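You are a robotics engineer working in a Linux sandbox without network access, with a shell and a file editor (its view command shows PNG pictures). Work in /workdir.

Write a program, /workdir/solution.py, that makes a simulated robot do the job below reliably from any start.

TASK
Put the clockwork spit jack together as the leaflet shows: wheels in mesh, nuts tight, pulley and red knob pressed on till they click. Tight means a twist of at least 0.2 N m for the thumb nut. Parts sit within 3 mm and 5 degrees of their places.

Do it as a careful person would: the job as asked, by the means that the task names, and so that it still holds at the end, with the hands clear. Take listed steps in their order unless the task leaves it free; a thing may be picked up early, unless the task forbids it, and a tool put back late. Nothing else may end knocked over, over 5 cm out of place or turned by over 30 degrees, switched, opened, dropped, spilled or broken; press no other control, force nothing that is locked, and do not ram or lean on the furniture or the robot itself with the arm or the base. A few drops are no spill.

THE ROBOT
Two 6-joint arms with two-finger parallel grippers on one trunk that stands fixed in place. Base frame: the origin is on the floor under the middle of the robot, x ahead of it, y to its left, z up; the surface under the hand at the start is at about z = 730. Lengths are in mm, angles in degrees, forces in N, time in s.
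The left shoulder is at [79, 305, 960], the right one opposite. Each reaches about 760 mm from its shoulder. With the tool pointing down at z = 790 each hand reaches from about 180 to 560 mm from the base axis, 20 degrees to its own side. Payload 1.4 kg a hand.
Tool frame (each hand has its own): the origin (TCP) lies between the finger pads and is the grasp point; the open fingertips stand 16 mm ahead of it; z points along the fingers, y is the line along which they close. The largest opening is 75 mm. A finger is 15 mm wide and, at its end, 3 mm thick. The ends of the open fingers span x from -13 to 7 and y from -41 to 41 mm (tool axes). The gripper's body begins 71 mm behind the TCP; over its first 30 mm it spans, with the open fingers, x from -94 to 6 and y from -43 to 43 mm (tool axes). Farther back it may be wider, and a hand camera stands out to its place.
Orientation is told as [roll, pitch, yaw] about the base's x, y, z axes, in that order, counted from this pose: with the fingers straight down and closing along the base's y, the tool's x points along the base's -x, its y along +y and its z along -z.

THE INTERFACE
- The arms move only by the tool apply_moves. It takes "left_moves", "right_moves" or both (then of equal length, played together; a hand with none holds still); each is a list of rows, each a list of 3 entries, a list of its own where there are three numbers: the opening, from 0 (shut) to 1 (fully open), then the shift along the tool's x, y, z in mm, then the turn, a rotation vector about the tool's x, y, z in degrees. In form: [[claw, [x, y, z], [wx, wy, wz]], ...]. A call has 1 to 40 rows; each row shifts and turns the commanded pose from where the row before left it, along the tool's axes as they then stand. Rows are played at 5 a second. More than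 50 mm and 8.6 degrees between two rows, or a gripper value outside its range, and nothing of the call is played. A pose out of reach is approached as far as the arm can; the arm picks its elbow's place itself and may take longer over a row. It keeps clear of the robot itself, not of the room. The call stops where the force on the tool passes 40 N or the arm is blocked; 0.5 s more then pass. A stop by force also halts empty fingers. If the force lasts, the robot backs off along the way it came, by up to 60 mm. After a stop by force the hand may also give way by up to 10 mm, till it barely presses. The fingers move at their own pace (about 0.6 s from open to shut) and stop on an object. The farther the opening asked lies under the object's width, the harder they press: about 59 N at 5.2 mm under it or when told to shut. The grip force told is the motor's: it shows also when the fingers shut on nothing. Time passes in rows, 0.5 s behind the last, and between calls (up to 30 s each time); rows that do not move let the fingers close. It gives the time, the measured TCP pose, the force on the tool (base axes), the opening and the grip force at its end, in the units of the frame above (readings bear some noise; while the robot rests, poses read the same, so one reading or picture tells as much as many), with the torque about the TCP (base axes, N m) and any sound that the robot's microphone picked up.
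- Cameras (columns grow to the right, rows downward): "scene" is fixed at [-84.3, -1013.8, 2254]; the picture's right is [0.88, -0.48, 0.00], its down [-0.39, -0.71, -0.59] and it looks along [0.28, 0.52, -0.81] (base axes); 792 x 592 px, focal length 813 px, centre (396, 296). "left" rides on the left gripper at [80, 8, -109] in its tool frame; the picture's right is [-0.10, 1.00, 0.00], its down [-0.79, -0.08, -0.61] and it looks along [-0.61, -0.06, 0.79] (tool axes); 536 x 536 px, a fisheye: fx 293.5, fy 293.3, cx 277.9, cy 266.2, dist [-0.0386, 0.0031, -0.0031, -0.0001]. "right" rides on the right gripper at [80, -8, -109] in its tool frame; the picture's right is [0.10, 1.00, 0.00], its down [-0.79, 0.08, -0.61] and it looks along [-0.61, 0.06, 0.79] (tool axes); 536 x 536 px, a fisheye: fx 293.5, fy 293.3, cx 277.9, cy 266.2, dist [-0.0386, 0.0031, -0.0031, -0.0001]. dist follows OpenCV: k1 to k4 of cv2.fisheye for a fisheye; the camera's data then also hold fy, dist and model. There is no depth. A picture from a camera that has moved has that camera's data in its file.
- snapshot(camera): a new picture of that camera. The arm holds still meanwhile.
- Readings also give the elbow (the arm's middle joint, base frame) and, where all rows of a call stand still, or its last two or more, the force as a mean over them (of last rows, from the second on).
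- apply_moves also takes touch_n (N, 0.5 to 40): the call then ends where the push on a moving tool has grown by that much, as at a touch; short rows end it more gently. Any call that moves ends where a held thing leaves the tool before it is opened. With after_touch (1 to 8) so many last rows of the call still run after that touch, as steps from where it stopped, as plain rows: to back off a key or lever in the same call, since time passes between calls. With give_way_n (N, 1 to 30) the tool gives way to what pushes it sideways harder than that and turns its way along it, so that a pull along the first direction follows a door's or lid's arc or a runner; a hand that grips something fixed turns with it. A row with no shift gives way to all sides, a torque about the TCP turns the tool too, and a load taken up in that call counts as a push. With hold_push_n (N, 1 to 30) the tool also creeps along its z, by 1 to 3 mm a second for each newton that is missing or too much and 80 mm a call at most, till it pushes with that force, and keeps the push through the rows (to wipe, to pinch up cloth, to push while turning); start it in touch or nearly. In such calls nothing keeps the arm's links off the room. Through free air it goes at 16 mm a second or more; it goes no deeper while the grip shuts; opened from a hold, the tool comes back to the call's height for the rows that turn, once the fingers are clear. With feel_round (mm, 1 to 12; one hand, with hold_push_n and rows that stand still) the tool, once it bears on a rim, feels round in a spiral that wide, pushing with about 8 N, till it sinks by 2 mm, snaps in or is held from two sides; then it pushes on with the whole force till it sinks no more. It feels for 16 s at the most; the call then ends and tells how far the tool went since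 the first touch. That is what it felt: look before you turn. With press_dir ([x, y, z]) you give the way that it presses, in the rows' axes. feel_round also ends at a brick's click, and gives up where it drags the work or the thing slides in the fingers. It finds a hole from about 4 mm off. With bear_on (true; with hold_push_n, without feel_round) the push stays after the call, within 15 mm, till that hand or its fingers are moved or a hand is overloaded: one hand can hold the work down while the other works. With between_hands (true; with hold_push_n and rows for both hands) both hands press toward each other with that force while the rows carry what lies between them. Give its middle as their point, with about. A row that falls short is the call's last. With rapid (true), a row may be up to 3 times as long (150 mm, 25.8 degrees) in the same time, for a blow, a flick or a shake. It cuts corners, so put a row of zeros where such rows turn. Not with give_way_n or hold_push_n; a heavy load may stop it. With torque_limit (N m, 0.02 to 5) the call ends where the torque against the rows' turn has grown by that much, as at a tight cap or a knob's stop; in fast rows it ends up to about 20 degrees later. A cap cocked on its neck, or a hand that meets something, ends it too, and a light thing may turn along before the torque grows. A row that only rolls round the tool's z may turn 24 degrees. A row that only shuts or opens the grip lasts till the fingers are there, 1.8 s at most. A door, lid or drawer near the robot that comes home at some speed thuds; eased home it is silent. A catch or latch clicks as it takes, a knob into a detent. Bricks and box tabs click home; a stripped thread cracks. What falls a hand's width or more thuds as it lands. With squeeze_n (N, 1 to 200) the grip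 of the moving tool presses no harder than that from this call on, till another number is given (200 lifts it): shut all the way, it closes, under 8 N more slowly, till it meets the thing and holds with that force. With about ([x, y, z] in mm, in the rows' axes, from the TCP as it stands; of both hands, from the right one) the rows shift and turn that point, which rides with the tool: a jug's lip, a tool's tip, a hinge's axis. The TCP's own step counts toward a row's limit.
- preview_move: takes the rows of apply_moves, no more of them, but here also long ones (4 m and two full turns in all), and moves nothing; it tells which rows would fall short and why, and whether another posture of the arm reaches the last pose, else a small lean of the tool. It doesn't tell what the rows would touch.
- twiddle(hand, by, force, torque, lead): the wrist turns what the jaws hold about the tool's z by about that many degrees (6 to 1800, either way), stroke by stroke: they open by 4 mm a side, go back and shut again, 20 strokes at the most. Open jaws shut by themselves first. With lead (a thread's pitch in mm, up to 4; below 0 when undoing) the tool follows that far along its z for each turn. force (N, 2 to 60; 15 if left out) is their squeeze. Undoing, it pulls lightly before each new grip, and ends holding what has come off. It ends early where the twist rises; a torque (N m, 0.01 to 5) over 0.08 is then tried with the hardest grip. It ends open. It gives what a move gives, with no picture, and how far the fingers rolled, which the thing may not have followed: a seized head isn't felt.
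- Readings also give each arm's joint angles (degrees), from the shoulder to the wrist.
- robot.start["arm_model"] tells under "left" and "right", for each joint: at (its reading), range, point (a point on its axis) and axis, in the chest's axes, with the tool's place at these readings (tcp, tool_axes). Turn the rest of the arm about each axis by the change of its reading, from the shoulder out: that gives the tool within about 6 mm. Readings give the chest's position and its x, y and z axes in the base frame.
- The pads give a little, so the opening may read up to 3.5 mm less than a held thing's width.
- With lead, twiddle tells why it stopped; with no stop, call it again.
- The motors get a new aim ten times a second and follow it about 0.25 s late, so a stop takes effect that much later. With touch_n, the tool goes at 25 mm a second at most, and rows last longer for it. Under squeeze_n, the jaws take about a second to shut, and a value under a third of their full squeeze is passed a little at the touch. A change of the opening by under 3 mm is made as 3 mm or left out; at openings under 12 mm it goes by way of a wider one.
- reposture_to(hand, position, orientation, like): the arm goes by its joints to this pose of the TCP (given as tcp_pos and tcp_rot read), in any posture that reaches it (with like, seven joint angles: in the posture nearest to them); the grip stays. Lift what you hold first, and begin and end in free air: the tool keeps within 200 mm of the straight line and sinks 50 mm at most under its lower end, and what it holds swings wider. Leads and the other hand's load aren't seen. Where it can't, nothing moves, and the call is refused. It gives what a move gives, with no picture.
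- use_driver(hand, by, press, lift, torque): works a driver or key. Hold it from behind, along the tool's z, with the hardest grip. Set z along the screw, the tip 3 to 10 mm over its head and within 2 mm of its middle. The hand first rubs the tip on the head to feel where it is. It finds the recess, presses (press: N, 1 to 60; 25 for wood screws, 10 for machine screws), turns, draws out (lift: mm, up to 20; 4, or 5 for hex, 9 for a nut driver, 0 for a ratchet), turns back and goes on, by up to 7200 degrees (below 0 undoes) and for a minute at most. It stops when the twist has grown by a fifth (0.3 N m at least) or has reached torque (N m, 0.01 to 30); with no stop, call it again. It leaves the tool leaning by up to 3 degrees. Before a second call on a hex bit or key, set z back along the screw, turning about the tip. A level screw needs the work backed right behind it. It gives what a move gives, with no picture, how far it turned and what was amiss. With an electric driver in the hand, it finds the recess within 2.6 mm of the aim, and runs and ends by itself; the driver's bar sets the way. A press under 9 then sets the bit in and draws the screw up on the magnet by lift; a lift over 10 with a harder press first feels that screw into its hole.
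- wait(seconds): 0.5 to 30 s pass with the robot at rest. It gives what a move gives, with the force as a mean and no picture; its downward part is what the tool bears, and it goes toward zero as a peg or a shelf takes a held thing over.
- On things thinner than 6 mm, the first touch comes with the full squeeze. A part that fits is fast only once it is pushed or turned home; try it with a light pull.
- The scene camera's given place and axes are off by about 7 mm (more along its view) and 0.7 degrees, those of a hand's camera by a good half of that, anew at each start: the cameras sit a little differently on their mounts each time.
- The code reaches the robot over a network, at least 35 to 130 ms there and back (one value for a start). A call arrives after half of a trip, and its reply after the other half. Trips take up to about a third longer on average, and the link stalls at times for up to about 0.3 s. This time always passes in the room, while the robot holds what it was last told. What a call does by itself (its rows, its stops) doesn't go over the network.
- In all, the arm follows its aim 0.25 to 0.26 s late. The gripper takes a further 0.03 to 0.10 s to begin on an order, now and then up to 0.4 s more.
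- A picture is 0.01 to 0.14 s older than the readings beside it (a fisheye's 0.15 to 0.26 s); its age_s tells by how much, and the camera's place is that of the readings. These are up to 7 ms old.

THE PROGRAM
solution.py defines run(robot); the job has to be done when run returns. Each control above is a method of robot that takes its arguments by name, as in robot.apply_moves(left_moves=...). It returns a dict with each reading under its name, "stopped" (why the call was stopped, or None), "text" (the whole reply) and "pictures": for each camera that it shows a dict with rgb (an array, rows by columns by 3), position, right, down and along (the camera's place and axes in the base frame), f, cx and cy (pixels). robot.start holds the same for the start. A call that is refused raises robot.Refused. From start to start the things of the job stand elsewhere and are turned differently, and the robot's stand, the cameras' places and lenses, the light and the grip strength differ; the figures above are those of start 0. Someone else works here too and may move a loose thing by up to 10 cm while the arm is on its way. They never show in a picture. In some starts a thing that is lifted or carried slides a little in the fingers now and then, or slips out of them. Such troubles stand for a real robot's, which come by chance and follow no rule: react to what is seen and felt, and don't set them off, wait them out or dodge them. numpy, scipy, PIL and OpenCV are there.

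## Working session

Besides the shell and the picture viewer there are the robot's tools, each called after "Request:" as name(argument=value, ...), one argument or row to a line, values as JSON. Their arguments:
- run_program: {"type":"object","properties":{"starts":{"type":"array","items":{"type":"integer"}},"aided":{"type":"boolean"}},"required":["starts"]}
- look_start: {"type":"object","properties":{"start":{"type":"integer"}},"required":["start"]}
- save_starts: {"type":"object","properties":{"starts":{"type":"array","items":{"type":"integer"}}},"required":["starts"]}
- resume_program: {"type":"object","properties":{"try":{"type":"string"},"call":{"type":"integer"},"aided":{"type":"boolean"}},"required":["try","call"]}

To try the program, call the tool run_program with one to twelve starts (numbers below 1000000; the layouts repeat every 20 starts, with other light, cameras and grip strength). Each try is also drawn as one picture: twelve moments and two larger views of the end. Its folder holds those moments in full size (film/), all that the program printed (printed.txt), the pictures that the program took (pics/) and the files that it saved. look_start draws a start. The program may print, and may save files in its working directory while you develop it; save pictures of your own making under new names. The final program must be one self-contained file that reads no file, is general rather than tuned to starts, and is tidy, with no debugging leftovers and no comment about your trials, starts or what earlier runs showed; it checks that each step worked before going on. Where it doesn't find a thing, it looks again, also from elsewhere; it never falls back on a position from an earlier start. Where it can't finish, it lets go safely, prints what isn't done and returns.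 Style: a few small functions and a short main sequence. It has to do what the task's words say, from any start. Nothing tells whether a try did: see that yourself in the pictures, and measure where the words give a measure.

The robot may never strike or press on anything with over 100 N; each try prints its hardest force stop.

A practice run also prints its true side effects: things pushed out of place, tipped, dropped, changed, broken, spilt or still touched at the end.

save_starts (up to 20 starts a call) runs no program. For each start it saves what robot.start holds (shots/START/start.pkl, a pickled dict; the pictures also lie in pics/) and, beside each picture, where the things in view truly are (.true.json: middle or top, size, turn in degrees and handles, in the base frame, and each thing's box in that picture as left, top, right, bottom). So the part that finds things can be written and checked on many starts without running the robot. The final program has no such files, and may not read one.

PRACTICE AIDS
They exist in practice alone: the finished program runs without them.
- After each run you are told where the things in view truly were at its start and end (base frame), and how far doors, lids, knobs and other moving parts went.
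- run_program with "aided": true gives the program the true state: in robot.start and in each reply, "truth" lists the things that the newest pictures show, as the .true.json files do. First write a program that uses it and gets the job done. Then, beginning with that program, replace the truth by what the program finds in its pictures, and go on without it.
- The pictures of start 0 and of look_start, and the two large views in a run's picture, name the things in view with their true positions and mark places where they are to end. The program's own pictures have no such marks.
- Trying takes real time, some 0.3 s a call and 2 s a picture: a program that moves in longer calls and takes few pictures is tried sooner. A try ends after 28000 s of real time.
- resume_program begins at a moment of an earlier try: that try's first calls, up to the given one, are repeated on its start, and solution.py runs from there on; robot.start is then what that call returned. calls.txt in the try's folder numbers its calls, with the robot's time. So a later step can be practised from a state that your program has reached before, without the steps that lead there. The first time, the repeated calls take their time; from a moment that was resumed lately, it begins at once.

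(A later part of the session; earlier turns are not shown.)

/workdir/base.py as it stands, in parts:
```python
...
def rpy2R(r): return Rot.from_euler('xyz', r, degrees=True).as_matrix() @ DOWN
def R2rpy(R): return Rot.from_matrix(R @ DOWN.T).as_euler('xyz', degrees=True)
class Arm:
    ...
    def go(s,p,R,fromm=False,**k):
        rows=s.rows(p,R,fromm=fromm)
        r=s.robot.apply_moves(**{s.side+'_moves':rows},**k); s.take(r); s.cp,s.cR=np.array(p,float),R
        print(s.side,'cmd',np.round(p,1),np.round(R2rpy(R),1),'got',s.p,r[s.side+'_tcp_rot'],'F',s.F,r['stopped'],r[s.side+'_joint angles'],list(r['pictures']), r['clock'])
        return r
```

Request:
run_program(
  starts=[0],
)

```text
start 0: the program ran to its end; ended at 10 s after 18 calls; force stops 0; side effects: none; picture: runs/002_start0/film.png
truly, at the start (base frame, mm): jack frame middle [506.0, -123.0, 790.0], turned -90.0 degrees; spring barrel middle [534.0, 59.0, 769.0], turned 95.0 degrees; large wheel middle [504.0, 150.0, 777.0], turned 170.0 degrees; small wheel middle [356.0, 267.0, 757.0], turned 138.0 degrees; fan fly middle [454.0, 313.0, 769.0], turned -59.0 degrees; steel pillar middle [509.0, 269.0, 770.0], turned 65.0 degrees; steel pillar middle [563.0, 271.0, 770.0], turned -155.0 degrees; steel pillar middle [336.0, 195.0, 737.0], turned -91.0 degrees; brass bridge middle [534.0, -449.0, 776.0], turned -90.0 degrees; ratchet middle [365.0, 27.0, 745.0], turned -48.0 degrees; steel pawl middle [442.0, 158.0, 746.0], turned -13.0 degrees; winding key middle [413.0, -364.0, 763.0], turned -173.0 degrees; bronze bell middle [466.0, -293.0, 757.0], turned -90.0 degrees; thumb nut middle [378.0, -236.0, 749.0], turned -47.0 degrees; thumb nut middle [384.0,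 -552.0, 749.0], turned -147.0 degrees; thumb nut middle [394.0, -105.0, 749.0], turned 161.0 degrees
truly, at the end (base frame, mm): jack frame middle [506.0, -123.0, 790.0], turned -90.0 degrees; spring barrel middle [534.0, 59.0, 769.0], turned 95.0 degrees; large wheel middle [504.0, 150.0, 777.0], turned 170.0 degrees; small wheel middle [356.0, 267.0, 757.0], turned 138.0 degrees; fan fly middle [454.0, 313.0, 769.0], turned -59.0 degrees; steel pillar middle [509.0, 269.0, 770.0], turned 65.0 degrees; steel pillar middle [563.0, 271.0, 770.0], turned -155.0 degrees; steel pillar middle [336.0, 195.0, 737.0], turned -91.0 degrees; brass bridge middle [534.0, -449.0, 776.0], turned -90.0 degrees; ratchet middle [365.0, 27.0, 745.0], turned -48.0 degrees; steel pawl middle [442.0, 158.0, 746.0], turned -13.0 degrees; winding key middle [413.0, -364.0, 763.0], turned -173.0 degrees; bronze bell middle [466.0, -293.0, 757.0], turned -90.0 degrees; thumb nut middle [378.0, -236.0, 749.0], turned -47.0 degrees; thumb nut middle [384.0, -552.0, 749.0], turned -147.0 degrees; thumb nut middle [394.0, -105.0, 749.0], turned 161.0 degrees
right cmd [ 450 -150 1000] [  0. -20.   0.] got [ 449.6 -151.8 1001.3] [0.3, -19.7, 0.2] F [-3.1 -1.  -2.3] None [21.4, 24.9, 0.0, 69.0, 67.6, 96.7, 20.1] [] 1.7
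right cmd [ 520 -150 1000] [  0. -20.   0.] got [ 519.8 -150.4 1000.3] [0.0, -20.2, -0.2] F [0.6 0.6 0.9] None [18.6, 46.9, 0.0, 33.2, 80.7, 96.4, 17.8] [] 2.8
right cmd [ 600 -100 1000] [  0. -20.   0.] got [ 539.4 -142.6 1005. ] [1.1, -23.3, -0.6] F [-2.3 -0.6 -0.7] None [18.8, 54.9, 0.0, 17.4, 85.2, 96.5, 17.9] [] 3.6
right cmd [ 620 -200  950] [  0. -20.   0.] got [ 549.4 -242.3  944.7] [-0.3, -19.6, -0.3] F [3.8 2.1 0.5] None [7.1, 44.4, 0.0, 50.8, 65.4, 92.8, 7.0] [] 4.8
right cmd [ 620 -100  950] [  0. -20.   0.] got [ 544.3 -144.2  954.4] [0.6, -20.7, 0.1] F [-7.2 -2.6 -2. ] None [18.3, 50.3, 0.0, 38.1, 71.7, 95.8, 17.1] [] 6.1
right cmd [620   0 950] [  0. -20.   0.] got [ 547.7 -113.7  958.4] [0.9, -21.5, -0.1] F [-1.9 -1.5 -0.8] None [21.5, 58.9, 0.0, 20.9, 79.8, 96.9, 20.1] [] 7.0
right cmd [ 630    0 1020] [  0. -20.   0.] got [ 545.5 -113.8  956.6] [0.6, -20.7, 0.1] F [ 0.  -0.1 -0.2] None [21.5, 61.1, 0.0, 16.9, 82.5, 96.9, 20.1] [] 7.8
right cmd [ 630 -100 1020] [  0. -20.   0.] got [ 544.6 -215.5  950.9] [-0.3, -19.8, -0.4] F [5.  1.4 1.2] None [10.3, 44.3, 0.0, 49.6, 66.7, 93.9, 10.1] [] 9.0
right cmd [ 630 -200 1020] [  0. -20.   0.] got [ 545.2 -313.9  945.2] [-0.2, -19.2, -0.4] F [0.3 0.1 0.3] None [-1.6, 42.3, 0.0, 54.4, 64.1, 89.8, -1.1] [] 10.2
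taken
```

```bash
cd /workdir; ls -R runs/002_start0; cat runs/002_start0/calls.txt | cut -c1-200; tail -30 runs/002_start0/printed.txt
```

```text
runs/002_start0:
calls.txt
film
film.png
pics
printed.txt
solution.py

runs/002_start0/film:
00_0s.png
01_0s.png
02_0s.png
03_6s.png
04_6s.png
05_6s.png
06_6s.png
07_6s.png
08_6s.png
09_10s.png
10_10s.png
11_10s.png

runs/002_start0/pics:
000_left.json
000_left.png
000_right.json
000_right.png
000_scene.json
000_scene.png
002_right.json
002_right.png
004_right.json
004_right.png
006_right.json
006_right.png
008_right.json
008_right.png
011_right.json
011_right.png
013_right.json
013_right.png
015_right.json
015_right.png
017_right.json
017_right.png
019_right.json
019_right.png
1 1.7 s apply_moves
2 1.7 s snapshot
3 2.8 s apply_moves
4 2.8 s snapshot
5 3.6 s apply_moves
6 3.7 s snapshot
7 4.8 s apply_moves
8 4.9 s snapshot
9 6.1 s apply_moves
10 6.2 s snapshot
11 7.0 s apply_moves
12 7.0 s snapshot
13 7.8 s apply_moves
14 7.8 s snapshot
15 9.0 s apply_moves
16 9.0 s snapshot
17 10.2 s apply_moves
18 10.3 s snapshot
right cmd [ 450 -150 1000] [  0. -20.   0.] got [ 449.6 -151.8 1001.3] [0.3, -19.7, 0.2] F [-3.1 -1.  -2.3] None [21.4, 24.9, 0.0, 69.0, 67.6, 96.7, 20.1] [] 1.7
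right cmd [ 520 -150 1000] [  0. -20.   0.] got [ 519.8 -150.4 1000.3] [0.0, -20.2, -0.2] F [0.6 0.6 0.9] None [18.6, 46.9, 0.0, 33.2, 80.7, 96.4, 17.8] [] 2.8
right cmd [ 600 -100 1000] [  0. -20.   0.] got [ 539.4 -142.6 1005. ] [1.1, -23.3, -0.6] F [-2.3 -0.6 -0.7] None [18.8, 54.9, 0.0, 17.4, 85.2, 96.5, 17.9] [] 3.6
right cmd [ 620 -200  950] [  0. -20.   0.] got [ 549.4 -242.3  944.7] [-0.3, -19.6, -0.3] F [3.8 2.1 0.5] None [7.1, 44.4, 0.0, 50.8, 65.4, 92.8, 7.0] [] 4.8
right cmd [ 620 -100  950] [  0. -20.   0.] got [ 544.3 -144.2  954.4] [0.6, -20.7, 0.1] F [-7.2 -2.6 -2. ] None [18.3, 50.3, 0.0, 38.1, 71.7, 95.8, 17.1] [] 6.1
right cmd [620   0 950] [  0. -20.   0.] got [ 547.7 -113.7  958.4] [0.9, -21.5, -0.1] F [-1.9 -1.5 -0.8] None [21.5, 58.9, 0.0, 20.9, 79.8, 96.9, 20.1] [] 7.0
right cmd [ 630    0 1020] [  0. -20.   0.] got [ 545.5 -113.8  956.6] [0.6, -20.7, 0.1] F [ 0.  -0.1 -0.2] None [21.5, 61.1, 0.0, 16.9, 82.5, 96.9, 20.1] [] 7.8
right cmd [ 630 -100 1020] [  0. -20.   0.] got [ 544.6 -215.5  950.9] [-0.3, -19.8, -0.4] F [5.  1.4 1.2] None [10.3, 44.3, 0.0, 49.6, 66.7, 93.9, 10.1] [] 9.0
right cmd [ 630 -200 1020] [  0. -20.   0.] got [ 545.2 -313.9  945.2] [-0.2, -19.2, -0.4] F [0.3 0.1 0.3] None [-1.6, 42.3, 0.0, 54.4, 64.1, 89.8, -1.1] [] 10.2
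taken
```

View /workdir/runs/002_start0/film.png

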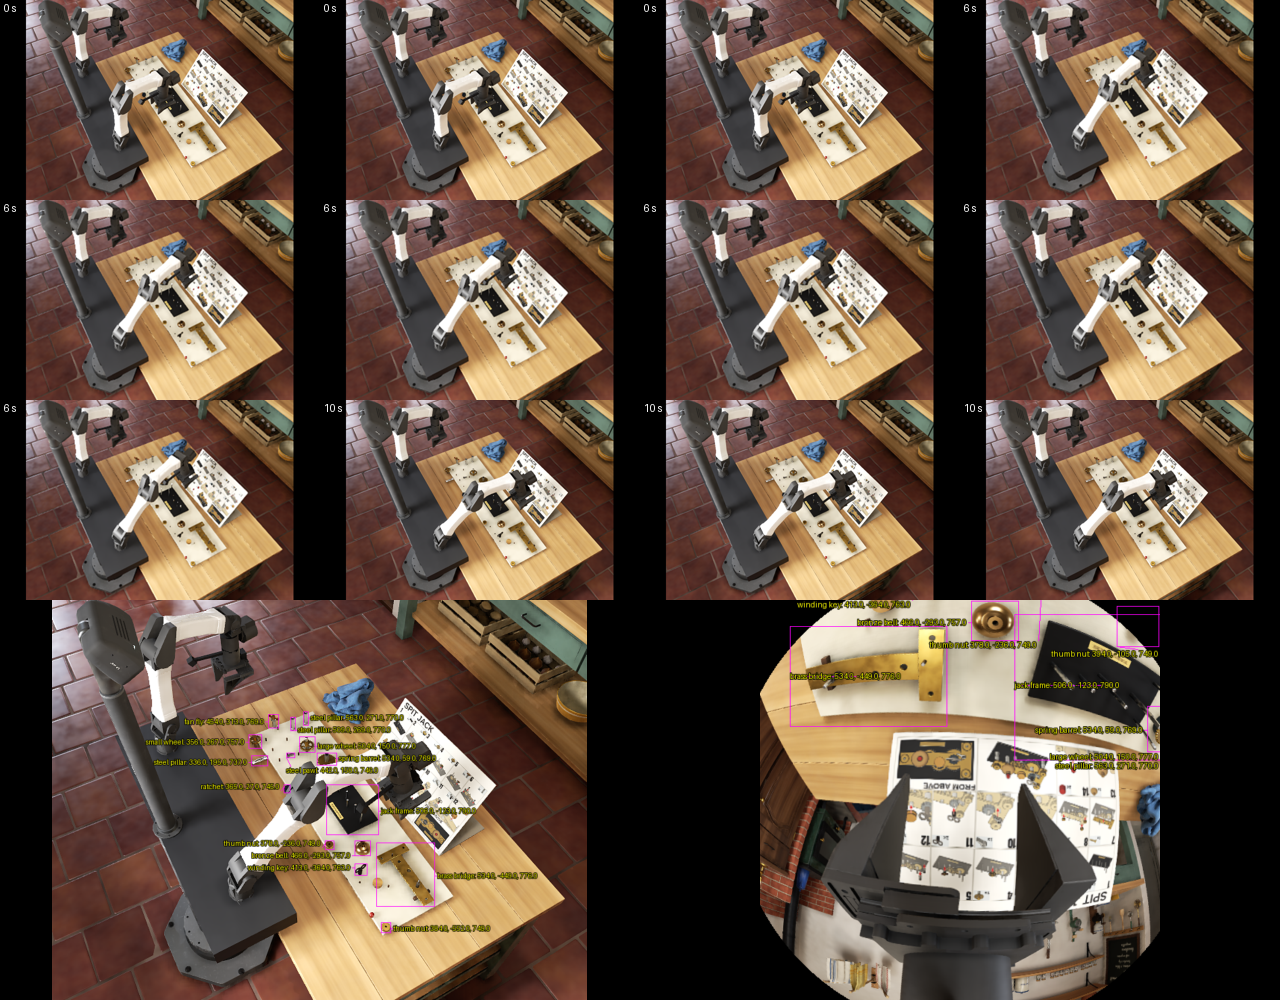

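```bash
cd /workdir; cat > kin.py <<'E'
import numpy as np, pickle
from scipy.spatial.transform import Rotation as Rot
from base import *
J=[0,1,3,4,5,6]
class Kin:
    def __init__(s,m,chest=(0,0,960)):
        s.at=np.radians(np.array(m['at'])[J]); s.rng=np.radians(np.array(m['range'])[J]); s.pt=np.array(m['point'])[J]+chest
        s.ax=np.array(m['axis'])[J]; s.ax/=np.linalg.norm(s.ax,axis=1)[:,None]
        s.p0=np.array(m['tcp'])+chest; u,_,v=np.linalg.svd(np.array(m['tool_axes']).T); s.R0=u@v
    def fk(s,q):
        R=np.eye(3); t=np.zeros(3); A=[];P=[]
        for i in range(6):
            A.append(R@s.ax[i]); P.append(R@s.pt[i]+t)
            Ri=cv2.Rodrigues(s.ax[i]*(q[i]-s.at[i]))[0]
            t=t+R@(s.pt[i]-Ri@s.pt[i]); R=R@Ri
        p=R@s.p0+t; A=np.array(A);P=np.array(P)
        return p,R@s.R0,np.vstack([np.cross(A,p-P).T,A.T]),P
    def ik(s,p,R,q=None,margin=np.radians(3)):
        q=s.at.copy() if q is None else q.copy()
        W=np.array([1,1,1,200,200,200.])
        for it in range(60):
            pp,RR,Jm,_=s.fk(q)
            e=np.r_[p-pp,cv2.Rodrigues(R@RR.T)[0].ravel()]*W
            if np.linalg.norm(e)<0.05: return q,True
            Jw=Jm*W[:,None]
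            dq=np.linalg.solve(Jw.T@Jw+100*np.eye(6),Jw.T@e); dq*=min(1,0.4/np.abs(dq).max())
            q=np.clip(q+dq,s.rng[:,0]+margin,s.rng[:,1]-margin)
        return q,False
if __name__=='__main__':
    for st in range(20):
        d=pickle.load(open(f'shots/{st}/start.pkl','rb'))
        print(st,d['chest position'],d['left_tcp_pos'],d['right_tcp_pos'],d['left_tcp_rot'],d['arm_model']['left']['point'][0],d['pictures']['scene']['position'],d['pictures']['scene']['f'],d['pictures']['scene']['rgb'].shape,d['pictures']['left']['f'],d['pictures']['left']['cx'],d['pictures']['left']['cy'],d['pictures']['right']['f'],d['pictures']['left']['rgb'].shape)
    d=pickle.load(open(f'shots/0/start.pkl','rb'))
    k=Kin(d['arm_model']['right'])
    for q in [[21.4, 24.9, 69.0, 67.6, 96.7, 20.1],[-1.6, 42.3, 54.4, 64.1, 89.8, -1.1]]:
        p,R,_,_=k.fk(np.radians(q)); print(p,R2rpy(R))
    for z in [750,800,850,900]:
        for yaw in (0,45,90):
          out=[]
          for pit in [0,-10,-20,-30,-40,-50,-60,-75,-90]:
            q=None;best=None
            for x in range(400,900,5):
                R=Rot.from_euler('y',pit,degrees=True).as_matrix()@rpy2R([0,0,yaw])
                q,ok=k.ik(np.array([x,-300,z]),R,q)
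                if ok: best=x
                elif best: break
            out.append(best and best-60)
          print(z,yaw,out)
E
python3 kin.py
```

```text
0 [0.0, 0.0, 960.0] [304.8, 383.1, 962.9] [308.5, -246.5, 986.7] [0.6, 0.8, 0.2] [60.0, 300.0, -40.9] [  -84.3 -1013.8  2254. ] 813.3 (592, 792, 3) 293.5 277.9 266.2 293.5 (536, 536, 3)
1 [0.0, 0.1, 960.0] [234.3, 493.9, 1028.3] [267.4, -61.0, 988.0] [0.8, 0.1, 0.2] [60.0, 300.0, -40.9] [ 269.1  404.7 1801.3] 667.5 (592, 792, 3) 293.5 277.9 266.2 293.5 (536, 536, 3)
2 [0.1, -0.1, 960.0] [285.7, 429.5, 964.8] [360.7, -213.3, 965.5] [-0.1, 0.5, 0.2] [60.0, 300.0, -40.9] [   5.4 -775.6 1125.2] 791.6 (592, 792, 3) 293.5 277.9 266.2 293.5 (536, 536, 3)
3 [0.0, -0.1, 960.3] [312.9, 122.9, 990.3] [328.6, -217.5, 965.4] [-0.1, -0.6, -0.1] [60.0, 300.0, -40.9] [ -15.2 -887.8 1080.9] 813.3 (592, 792, 3) 293.5 277.9 266.2 293.5 (536, 536, 3)
4 [0.1, 0.1, 960.0] [291.2, 422.8, 1000.4] [358.2, -265.0, 965.3] [0.9, 0.0, 0.2] [60.0, 300.0, -40.9] [ 183.3  429.3 1689.4] 661.0 (592, 792, 3) 293.5 277.9 266.2 293.5 (536, 536, 3)
5 [0.1, -0.1, 959.8] [279.2, 437.8, 963.6] [295.7, -154.3, 1022.9] [0.7, 0.0, 0.4] [60.0, 300.0, -40.9] [ 234.3  624.2 1665. ] 647.1 (592, 792, 3) 293.5 277.9 266.2 293.5 (536, 536, 3)
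6 [-0.0, -0.0, 960.0] [247.6, 479.7, 965.0] [305.4, -132.5, 991.9] [0.8, 0.3, 0.2] [60.0, 300.0, -40.9] [ 251.   241.2 1797.5] 813.3 (592, 792, 3) 293.5 277.9 266.2 293.5 (536, 536, 3)
7 [0.2, -0.2, 960.2] [289.3, 420.6, 963.4] [326.5, -272.9, 995.8] [0.7, 0.4, 0.2] [60.0, 300.0, -40.9] [ 187.5  420.2 1696.9] 656.3 (592, 792, 3) 293.5 277.9 266.2 293.5 (536, 536, 3)
8 [-0.2, -0.0, 959.9] [301.1, 397.6, 963.6] [324.6, -223.2, 1029.3] [0.9, 0.4, 0.2] [60.0, 300.0, -40.9] [ 108.9 -316.1 2188.4] 813.3 (592, 792, 3) 293.5 277.9 266.2 293.5 (536, 536, 3)
9 [-0.0, 0.1, 960.1] [252.8, 472.2, 1021.2] [318.9, -103.4, 965.2] [0.7, -0.2, 0.2] [60.0, 300.0, -40.9] [  17.1 -904.  1589.5] 813.3 (592, 792, 3) 293.5 277.9 266.2 293.5 (536, 536, 3)
10 [0.1, -0.2, 960.1] [281.7, 436.7, 1001.9] [339.8, -199.6, 965.3] [0.9, 0.1, 0.5] [60.0, 300.0, -40.9] [  27.6  360.6 1681.1] 616.1 (592, 792, 3) 293.5 277.9 266.2 293.5 (536, 536, 3)
11 [-0.2, -0.2, 960.0] [289.9, 423.6, 963.8] [228.7, -498.8, 964.2] [0.7, 0.6, 0.2] [60.0, 300.0, -40.9] [ 261.6  155.4 1836. ] 746.2 (592, 792, 3) 293.5 277.9 266.2 293.5 (536, 536, 3)
12 [0.1, 0.2, 959.9] [264.7, 466.2, 964.6] [301.4, -144.2, 965.3] [0.6, 0.5, 0.3] [60.0, 300.0, -40.9] [ 142.1 -792.3 1097.1] 813.3 (592, 792, 3) 293.5 277.9 266.2 293.5 (536, 536, 3)
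13 [0.0, -0.0, 960.1] [288.3, 428.0, 1022.3] [306.3, -244.6, 992.3] [0.5, -0.3, 0.2] [60.0, 300.0, -40.9] [ 1.0000e-01 -7.2140e+02  1.9227e+03] 742.6 (592, 792, 3) 293.5 277.9 266.2 293.5 (536, 536, 3)
14 [-0.1, -0.1, 960.0] [264.4, 462.2, 1009.2] [306.9, -130.9, 1004.3] [0.4, 0.0, 0.4] [60.0, 300.0, -40.9] [ 154.  -259.2 2166.5] 742.2 (592, 792, 3) 293.5 277.9 266.2 293.5 (536, 536, 3)
15 [-0.0, -0.0, 960.0] [284.4, 430.3, 1002.6] [320.4, -229.0, 966.5] [0.9, 0.2, 0.4] [60.0, 300.0, -40.9] [ 160.3 -666.4 1936.3] 813.3 (592, 792, 3) 293.5 277.9 266.2 293.5 (536, 536, 3)
16 [0.1, -0.0, 960.1] [283.5, 436.3, 965.1] [320.9, -227.4, 991.5] [0.7, 0.5, 0.3] [60.0, 300.0, -40.9] [ -30.6 -615.4 1957.6] 787.6 (592, 792, 3) 293.5 277.9 266.2 293.5 (536, 536, 3)
17 [0.2, 0.1, 959.9] [241.0, 491.0, 963.4] [265.2, -64.2, 965.1] [0.6, 0.3, 0.2] [60.0, 300.0, -40.9] [  22.6 -441.8 1977.9] 813.3 (592, 792, 3) 293.5 277.9 266.2 293.5 (536, 536, 3)
18 [0.1, -0.2, 960.0] [295.9, 405.3, 961.5] [323.2, -220.1, 965.8] [0.5, 0.6, 0.2] [60.0, 300.0, -40.9] [  205.4 -1198.1  1559.2] 806.8 (592, 792, 3) 293.5 277.9 266.2 293.5 (536, 536, 3)
19 [0.1, -0.2, 959.8] [289.6, 418.1, 962.8] [324.4, -224.6, 993.0] [0.7, 0.5, 0.2] [60.0, 300.0, -40.9] [ 259.1  210.9 1793.2] 751.5 (592, 792, 3) 293.5 277.9 266.2 293.5 (536, 536, 3)
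[ 449.77086545 -151.89770349 1001.00667528] [  0.31272701 -19.62809382   0.15042497]
[ 545.2826466  -313.76976034  944.80651719] [ -0.18118486 -19.19450064  -0.43853013]
750 0 [490, 530, 575, 615, 655, 690, 715, 745, 745]
750 45 [500, 545, 585, 625, 665, 695, 720, 745, 740]
750 90 [530, 575, 615, 650, 685, 715, 730, 745, None]
800 0 [485, 525, 570, 610, 650, 690, 720, 750, 760]
800 45 [495, 535, 580, 620, 660, 695, 725, 755, 755]
800 90 [525, 570, 610, 650, 685, 715, 740, 755, 745]
850 0 [470, 515, 560, 600, 645, 685, 720, 755, 770]
850 45 [480, 525, 570, 615, 655, 695, 725, 755, 765]
850 90 [510, 560, 600, 645, 680, 715, 740, 760, 760]
900 0 [445, 500, 540, 585, 630, 675, 710, 755, 775]
900 45 [455, 510, 555, 600, 645, 685, 720, 755, 775]
900 90 [485, 540, 585, 630, 670, 705, 735, 765, 770]
```

```bash
cd /workdir; python3 - <<'E'
import pickle,numpy as np
d=pickle.load(open('shots/0/start.pkl','rb'))['pictures']['scene']
def ray(u,v): return d['along']+d['right']*(u-d['cx'])/d['f']+d['down']*(v-d['cy'])/d['f']
for u,v in [(573,377),(462,252)]:
    r=ray(u,v); print(d['position']+r*(730-d['position'][2])/r[2])
for (u,v),y in [((657,273),-340),((523,145),90)]:
    r=ray(u,v); print(d['position']+r*(y-d['position'][1])/r[1])
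for u,v in [(493,497),(594,438),(385,164),(300,195)]:
    r=ray(u,v); print(d['position']+r*(742-d['position'][2])/r[2])
E
```

```text
[ 678.3296535  -416.26900436  730.        ]
[649.26655224  -4.52750598 730.        ]
[ 930.61546917 -340.          853.79646552]
[863.01620821  90.         903.50874961]
[ 376.09347658 -565.94197789  742.        ]
[ 624.99823066 -558.4770377   742.        ]
[621.42925793 335.66491879 742.        ]
[381.27520643 342.09609236 742.        ]
```

```bash
cd /workdir; cat base.py > solution.py; cat >> solution.py <<'E'
def run(robot):
    L,Rr=Arm(robot,'left'),Arm(robot,'right')
    a=Rr
    a.go([500,-300,950],rpy2R([0,-35,0]))
    for x,z,pit in [(650,830,-42),(690,920,-52),(730,1000,-62)]:
        ys=[-360,-270,-180,-90]
        if z==920: ys=ys[::-1]
        for y in ys:
            r=a.go([x-(15 if y>-100 else 0),y,z+(30 if (y>-200 and z<850) else 0)],rpy2R([0,pit,0]))
            r=robot.snapshot(camera='right')
    print(r['text'])
E
```

```text
(no output)
```

Request:
run_program(
  starts=[0],
)

```text
start 0: the program ran to its end; ended at 17 s after 25 calls; force stops 0; side effects: none; picture: runs/003_start0/film.png
truly, at the start (base frame, mm): jack frame middle [506.0, -123.0, 790.0], turned -90.0 degrees; spring barrel middle [534.0, 59.0, 769.0], turned 95.0 degrees; large wheel middle [504.0, 150.0, 777.0], turned 170.0 degrees; small wheel middle [356.0, 267.0, 757.0], turned 138.0 degrees; fan fly middle [454.0, 313.0, 769.0], turned -59.0 degrees; steel pillar middle [509.0, 269.0, 770.0], turned 65.0 degrees; steel pillar middle [563.0, 271.0, 770.0], turned -155.0 degrees; steel pillar middle [336.0, 195.0, 737.0], turned -91.0 degrees; brass bridge middle [534.0, -449.0, 776.0], turned -90.0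 degrees; ratchet middle [365.0, 27.0, 745.0], turned -48.0 degrees; steel pawl middle [442.0, 158.0, 746.0], turned -13.0 degrees; winding key middle [413.0, -364.0, 763.0], turned -173.0 degrees; bronze bell middle [466.0, -293.0, 757.0], turned -90.0 degrees; thumb nut middle [378.0, -236.0, 749.0], turned -47.0 degrees; thumb nut middle [384.0, -552.0, 749.0], turned -147.0 degrees; thumb nut middle [394.0, -105.0, 749.0], turned 161.0 degrees
truly, at the end (base frame, mm): jack frame middle [506.0, -123.0, 790.0], turned -90.0 degrees; spring barrel middle [534.0, 59.0, 769.0], turned 95.0 degrees; large wheel middle [504.0, 150.0, 777.0], turned 170.0 degrees; small wheel middle [356.0, 267.0, 757.0], turned 138.0 degrees; fan fly middle [454.0, 313.0, 769.0], turned -59.0 degrees; steel pillar middle [509.0, 269.0, 770.0], turned 65.0 degrees; steel pillar middle [563.0, 271.0, 770.0], turned -155.0 degrees; steel pillar middle [336.0, 195.0, 737.0], turned -91.0 degrees; brass bridge middle [534.0, -449.0, 776.0], turned -90.0 degrees; ratchet middle [365.0, 27.0, 745.0], turned -48.0 degrees; steel pawl middle [442.0, 158.0, 746.0], turned -13.0 degrees; winding key middle [413.0, -364.0, 763.0], turned -173.0 degrees; bronze bell middle [466.0, -293.0, 757.0], turned -90.0 degrees; thumb nut middle [378.0, -236.0, 749.0], turned -47.0 degrees; thumb nut middle [384.0, -552.0, 749.0], turned -147.0 degrees; thumb nut middle [394.0, -105.0, 749.0], turned 161.0 degrees
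right cmd [ 500 -300  950] [  0. -35.   0.] got [ 500.3 -299.3  954.1] [0.1, -35.1, -0.5] F [-1.8  1.2 -0.6] None [0.1, 15.1, 0.0, 97.5, 32.3, 90.3, 0.5] [] 1.8
right cmd [ 650 -360  830] [  0. -42.   0.] got [ 649.3 -356.6  836. ] [-0.1, -42.1, -0.1] F [ 0.4 -0.5  0.1] None [-6.3, 51.1, 0.0, 71.6, 15.4, 85.9, -4.6] [] 3.6
right cmd [ 650 -270  830] [  0. -42.   0.] got [ 650.1 -271.2  832.7] [0.0, -42.0, 0.3] F [ 1.8 -0.7  0.6] None [3.2, 51.1, 0.0, 72.5, 14.5, 91.9, 2.1] [] 4.8
right cmd [ 650 -180  860] [  0. -42.   0.] got [ 650.4 -178.9  868.4] [0.3, -42.9, 0.1] F [-5.8 -2.5  0.3] None [13.2, 51.4, 0.0, 63.7, 22.7, 98.6, 9.7] [] 6.0
right cmd [635 -90 860] [  0. -42.   0.] got [633.  -89.8 866.6] [0.5, -42.6, 0.0] F [-2.4 -2.  -0.3] None [23.0, 55.4, 0.0, 56.3, 27.9, 104.8, 17.3] [] 7.3
right cmd [675 -90 920] [  0. -52.   0.] got [675.2 -84.5 929.9] [1.6, -52.7, -1.0] F [4.  1.3 0.4] None [22.7, 57.6, 0.0, 43.7, 28.1, 107.1, 14.7] [] 8.5
right cmd [ 690 -180  920] [  0. -52.   0.] got [ 689.1 -179.1  911.7] [0.0, -51.2, -0.5] F [4.5 2.4 0.4] None [13.0, 53.6, 0.0, 54.6, 21.4, 100.5, 8.5] [] 9.7
right cmd [ 690 -270  920] [  0. -52.   0.] got [ 688.4 -269.8  909.1] [0.2, -51.0, -0.6] F [ 4.9  1.3 -0.1] None [3.3, 49.5, 0.0, 62.5, 17.0, 92.9, 2.5] [] 10.9
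right cmd [ 690 -360  920] [  0. -52.   0.] got [ 688.5 -359.   914.1] [0.3, -51.6, -0.7] F [ 1.7  0.1 -0.5] None [-6.4, 49.5, 0.0, 61.8, 17.2, 85.2, -3.5] [] 12.1
right cmd [ 730 -360 1000] [  0. -62.   0.] got [ 729.8 -361.2 1006.5] [-0.9, -62.9, 0.6] F [-4.2  0.4 -1.5] None [-6.3, 52.4, 0.0, 43.6, 21.2, 84.7, -3.2] [] 13.4
right cmd [ 730 -270 1000] [  0. -62.   0.] got [ 728.  -269.1  988.2] [-0.3, -60.8, 0.7] F [0.4 0.3 0.1] None [3.2, 52.5, 0.0, 46.0, 20.7, 92.5, 1.2] [] 14.6
right cmd [ 730 -180 1000] [  0. -62.   0.] got [ 729.7 -180.5 1006.7] [0.1, -62.8, 0.3] F [-6.  -2.3 -1.7] None [12.3, 57.5, 0.0, 33.9, 26.3, 100.6, 5.6] [] 15.8
right cmd [ 715  -90 1000] [  0. -62.   0.] got [ 716.  -111.5  999.8] [-0.3, -61.9, 0.8] F [-2.4 -0.2 -0.6] None [19.5, 65.2, 0.0, 19.6, 34.8, 106.7, 9.1] [] 17.0
taken
```

```bash
cd /workdir; cat > mont.py <<'E'
import sys,glob
from PIL import Image, ImageDraw
def mont(files,out,cols=4,scale=1.0,rot=False,crop=None):
    ims=[]
    for f in files:
        im=Image.open(f).convert('RGB')
        if crop: im=im.crop(crop)
        if rot: im=im.rotate(180)
        im=im.resize((int(im.width*scale),int(im.height*scale)),Image.LANCZOS)
        ImageDraw.Draw(im).text((3,3),f.split('/')[-1],fill=(255,255,0)); ims.append(im)
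    w,h=max(i.width for i in ims),max(i.height for i in ims)
    W=Image.new('RGB',(w*min(cols,len(ims)),h*((len(ims)+cols-1)//cols)))
    for i,im in enumerate(ims): W.paste(im,((i%cols)*w,(i//cols)*h))
    W.save(out)
E
python3 -c "
from mont import *
mont(sorted(glob.glob('runs/003_start0/pics/*_right.png'))[1:],'v/m.png',rot=True,scale=0.8)"
```

```text
(no output)
```

View /workdir/v/m.png

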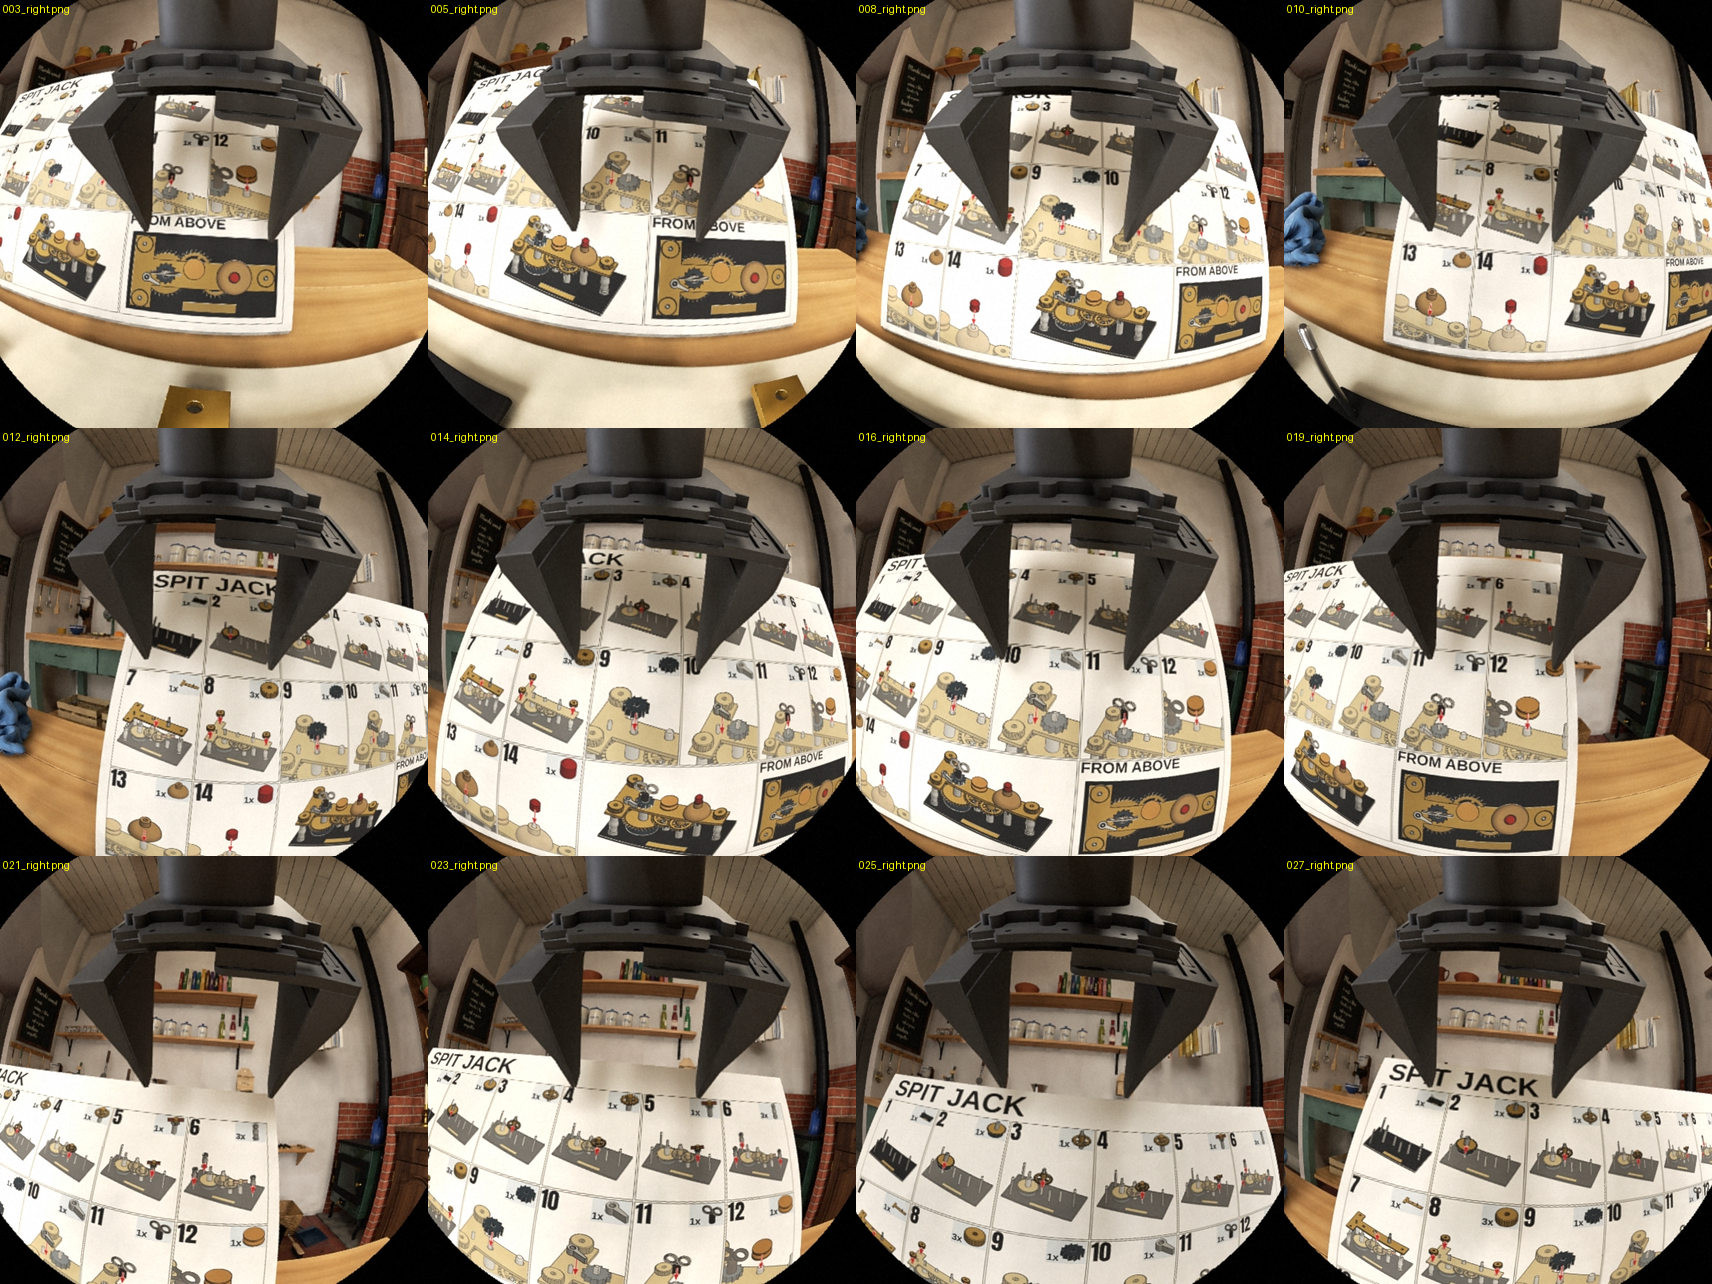

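```bash
cd /workdir; python3 - <<'E'
from PIL import Image
def cr(n,box,s):
    im=Image.open(f'runs/003_start0/pics/{n}_right.png').rotate(180).crop(box); return im.resize((int(im.width*s),int(im.height*s)),Image.BICUBIC)
W=Image.new('RGB',(1700,1300))
W.paste(cr('003',(150,270,370,410),4),(0,0))
W.paste(cr('008',(200,320,400,460),4),(880,0))
W.paste(cr('016',(70,265,440,430),4.5),(0,560))
W.save('v/m.png')
E
```

```text
(no output)
```

View /workdir/v/m.png

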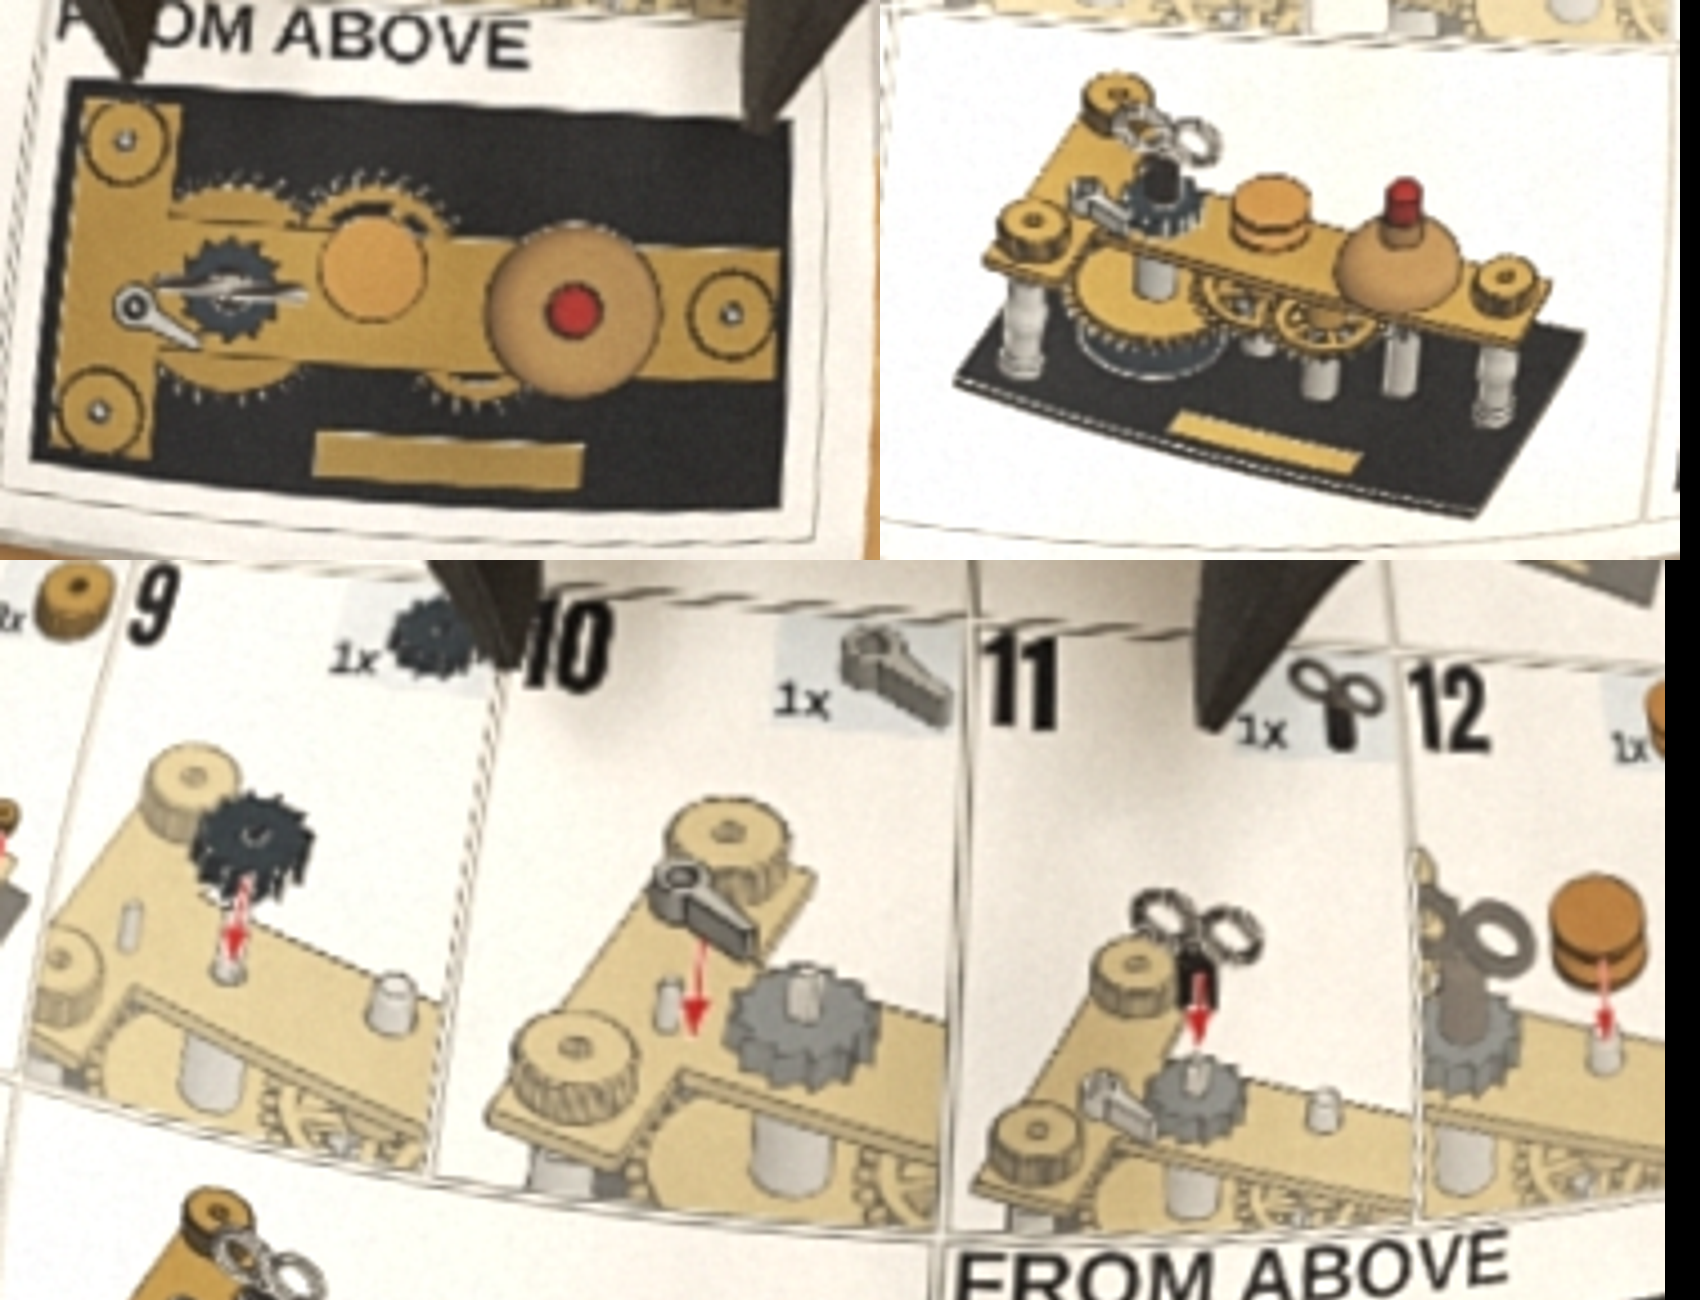

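```bash
cd /workdir; cat base.py > solution.py; cat >> solution.py <<'E'
def run(robot):
    L,Rr=Arm(robot,'left'),Arm(robot,'right')
    print(robot.start['truth'])
    a=Rr
    def view(a,p,rpy):
        a.go(p,rpy2R(rpy)); r=robot.snapshot(camera=a.side); return r
    for p,rpy in [([520,-123,900],[0,-20,0]),([560,-160,880],[0,-30,0]),([480,-123,860],[0,-30,0]),([500,-200,870],[0,0,60]),([540,-449,850],[0,-15,0]),([520,-400,810],[0,-10,0]),([520,-500,820],[0,-10,0]),([440,-300,810],[0,0,0]),([440,-380,810],[0,0,0]),([430,-470,800],[0,0,0]),([420,-540,790],[0,0,0]),([400,-440,790],[0,-35,0]),([400,-330,800],[0,-35,0])]:
        r=view(a,p,rpy)
    print(r['truth'])
    a.go([300,-400,950],rpy2R([0,0,0]))
    a=L
    for p,rpy in [([450,200,900],[0,0,0]),([530,60,830],[0,-25,0]),([510,150,840],[0,-15,0]),([440,158,810],[0,0,0]),([400,30,800],[0,0,0]),([380,200,800],[0,0,0]),([390,270,820],[0,0,0]),([470,300,830],[0,0,0]),([430,280,820],[0,-40,0]),([460,130,820],[0,-40,0]),([490,50,820],[0,-40,0])]:
        r=view(a,p,rpy)
E
```

```text
(no output)
```

Request:
run_program(
  starts=[0],
  aided=true,
)

```text
start 0: the program ran to its end; ended at 37 s after 49 calls; force stops 0; side effects: none; picture: runs/004_start0/film.png
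truly, at the start (base frame, mm): jack frame middle [506.0, -123.0, 790.0], turned -90.0 degrees; spring barrel middle [534.0, 59.0, 769.0], turned 95.0 degrees; large wheel middle [504.0, 150.0, 777.0], turned 170.0 degrees; small wheel middle [356.0, 267.0, 757.0], turned 138.0 degrees; fan fly middle [454.0, 313.0, 769.0], turned -59.0 degrees; steel pillar middle [509.0, 269.0, 770.0], turned 65.0 degrees; steel pillar middle [563.0, 271.0, 770.0], turned -155.0 degrees; steel pillar middle [336.0, 195.0, 737.0], turned -91.0 degrees; brass bridge middle [534.0, -449.0, 776.0], turned -90.0 degrees; ratchet middle [365.0, 27.0, 745.0], turned -48.0 degrees; steel pawl middle [442.0, 158.0, 746.0], turned -13.0 degrees; winding key middle [413.0, -364.0, 763.0], turned -173.0 degrees; bronze bell middle [466.0, -293.0, 757.0], turned -90.0 degrees; thumb nut middle [378.0, -236.0, 749.0], turned -47.0 degrees; thumb nut middle [384.0, -552.0, 749.0], turned -147.0 degrees; thumb nut middle [394.0, -105.0, 749.0], turned 161.0 degrees
truly, at the end (base frame, mm): jack frame middle [506.0, -123.0, 790.0], turned -90.0 degrees; spring barrel middle [534.0, 59.0, 769.0], turned 95.0 degrees; large wheel middle [575.0, 161.0, 769.0], turned 157.0 degrees; small wheel middle [356.0, 267.0, 757.0], turned 138.0 degrees; fan fly middle [454.0, 313.0, 769.0], turned -59.0 degrees; steel pillar middle [509.0, 269.0, 770.0], turned 65.0 degrees; steel pillar middle [563.0, 271.0, 770.0], turned -155.0 degrees; steel pillar middle [336.0, 195.0, 737.0], turned -91.0 degrees; brass bridge middle [534.0, -449.0, 776.0], turned -90.0 degrees; ratchet middle [365.0, 27.0, 745.0], turned -48.0 degrees; steel pawl middle [442.0, 158.0, 746.0], turned -13.0 degrees; winding key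 middle [418.0, -333.0, 748.0], turned 166.0 degrees; bronze bell middle [466.0, -293.0, 757.0], turned -90.0 degrees; thumb nut middle [378.0, -236.0, 749.0], turned -47.0 degrees; thumb nut middle [384.0, -552.0, 749.0], turned -147.0 degrees; thumb nut middle [394.0, -105.0, 749.0], turned 161.0 degrees
3.0, 748.0], 'size': [45.0, 13.0, 42.0], 'yaw': 166.0, 'tilt': 100, 'foot_top_z': [738.0, 758.0]}, {'name': 'bronze bell', 'centre': [466.0, -293.0, 757.0], 'size': [50.0, 50.0, 30.0], 'yaw': -90.0, 'tilt': 0, 'foot_top_z': [742.0, 772.0]}, {'name': 'thumb nut', 'centre': [378.0, -236.0, 749.0], 'size': [26.0, 26.0, 15.0], 'yaw': -47.0, 'tilt': 0, 'foot_top_z': [742.0, 757.0]}, {'name': 'thumb nut', 'centre': [384.0, -552.0, 749.0], 'size': [26.0, 26.0, 15.0], 'yaw': -147.0, 'tilt': 0, 'foot_top_z': [742.0, 757.0]}, {'name': 'thumb nut', 'centre': [394.0, -105.0, 749.0], 'size': [26.0, 26.0, 15.0], 'yaw': 161.0, 'tilt': 0, 'foot_top_z': [742.0, 757.0]}]
right cmd [ 300 -400  950] [0. 0. 0.] got [ 297.6 -397.7  948.6] [0.2, -0.5, 0.0] F [-2.1  1.  -1.3] None [-19.3, 5.8, 0.0, 105.6, 68.3, 89.6, -19.3] [] 21.1
left cmd [450 200 900] [0. 0. 0.] got [448.7 201.5 900.6] [0.0, -0.5, -0.2] F [-3.9  1.4 -1.4] None [12.9, 40.2, 0.0, 68.2, 71.1, 90.1, 12.7] [] 23.0
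left cmd [530  60 830] [  0. -25.   0.] got [526.9  59.7 833.9] [-0.2, -24.6, 0.0] F [-4.9  3.2 -1.1] None [28.7, 50.9, 0.0, 65.3, 41.8, 101.4, 26.4] [] 24.6
left cmd [510 150 840] [  0. -15.   0.] got [509.9 148.7 831.9] [0.3, -14.6, 0.2] F [ 2.3 -1.7 -0.9] None [18.7, 47.3, 0.0, 71.0, 47.9, 95.0, 18.4] [] 25.9
left cmd [440 158 810] [0. 0. 0.] got [444.4 155.3 810.8] [0.0, -0.5, -0.3] F [3.1 0.  0. ] None [18.7, 47.3, 0.0, 76.9, 55.4, 90.1, 18.4] [] 26.9
left cmd [400  30 800] [0. 0. 0.] got [402.1  32.2 802.8] [-0.3, -0.4, -0.3] F [-4.5  2.8  0.1] None [34.8, 52.1, 0.0, 69.9, 57.5, 90.0, 34.5] [] 28.3
left cmd [380 200 800] [0. 0. 0.] got [377.8 199.  796.9] [0.4, 0.7, 0.3] F [ 3.  -0.8 -2. ] None [15.7, 34.5, 0.0, 103.2, 43.0, 90.2, 16.0] [] 29.9
left cmd [390 270 820] [0. 0. 0.] got [385.4 270.2 814.3] [0.4, 0.8, 0.3] F [ 2.3  0.5 -1.3] None [4.7, 31.6, 0.0, 103.4, 45.8, 90.4, 5.1] [] 30.9
left cmd [470 300 830] [0. 0. 0.] got [470.  299.2 831.9] [0.4, -0.6, 0.3] F [-4.6 -0.4  0.6] None [0.2, 45.8, 0.0, 74.3, 59.2, 90.4, 0.5] [] 32.1
left cmd [430 280 820] [  0. -40.   0.] got [429.3 280.5 817. ] [-0.2, -39.3, -0.1] F [ 2.3  0.  -1.3] None [3.6, 13.4, 0.0, 137.8, -10.5, 92.0, 2.7] [] 34.0
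left cmd [460 130 820] [  0. -40.   0.] got [458.7 132.2 821.5] [-0.6, -40.4, -0.1] F [-2.5  1.9  0.4] None [27.1, 24.3, 0.0, 120.3, -2.0, 106.5, 21.1] [] 35.4
left cmd [490  50 820] [  0. -40.   0.] got [491.1  51.4 823.8] [-0.8, -40.4, 0.0] F [-3.9  1.6  0.5] None [34.6, 36.4, 0.0, 99.3, 8.9, 110.8, 27.6] [] 36.6
```

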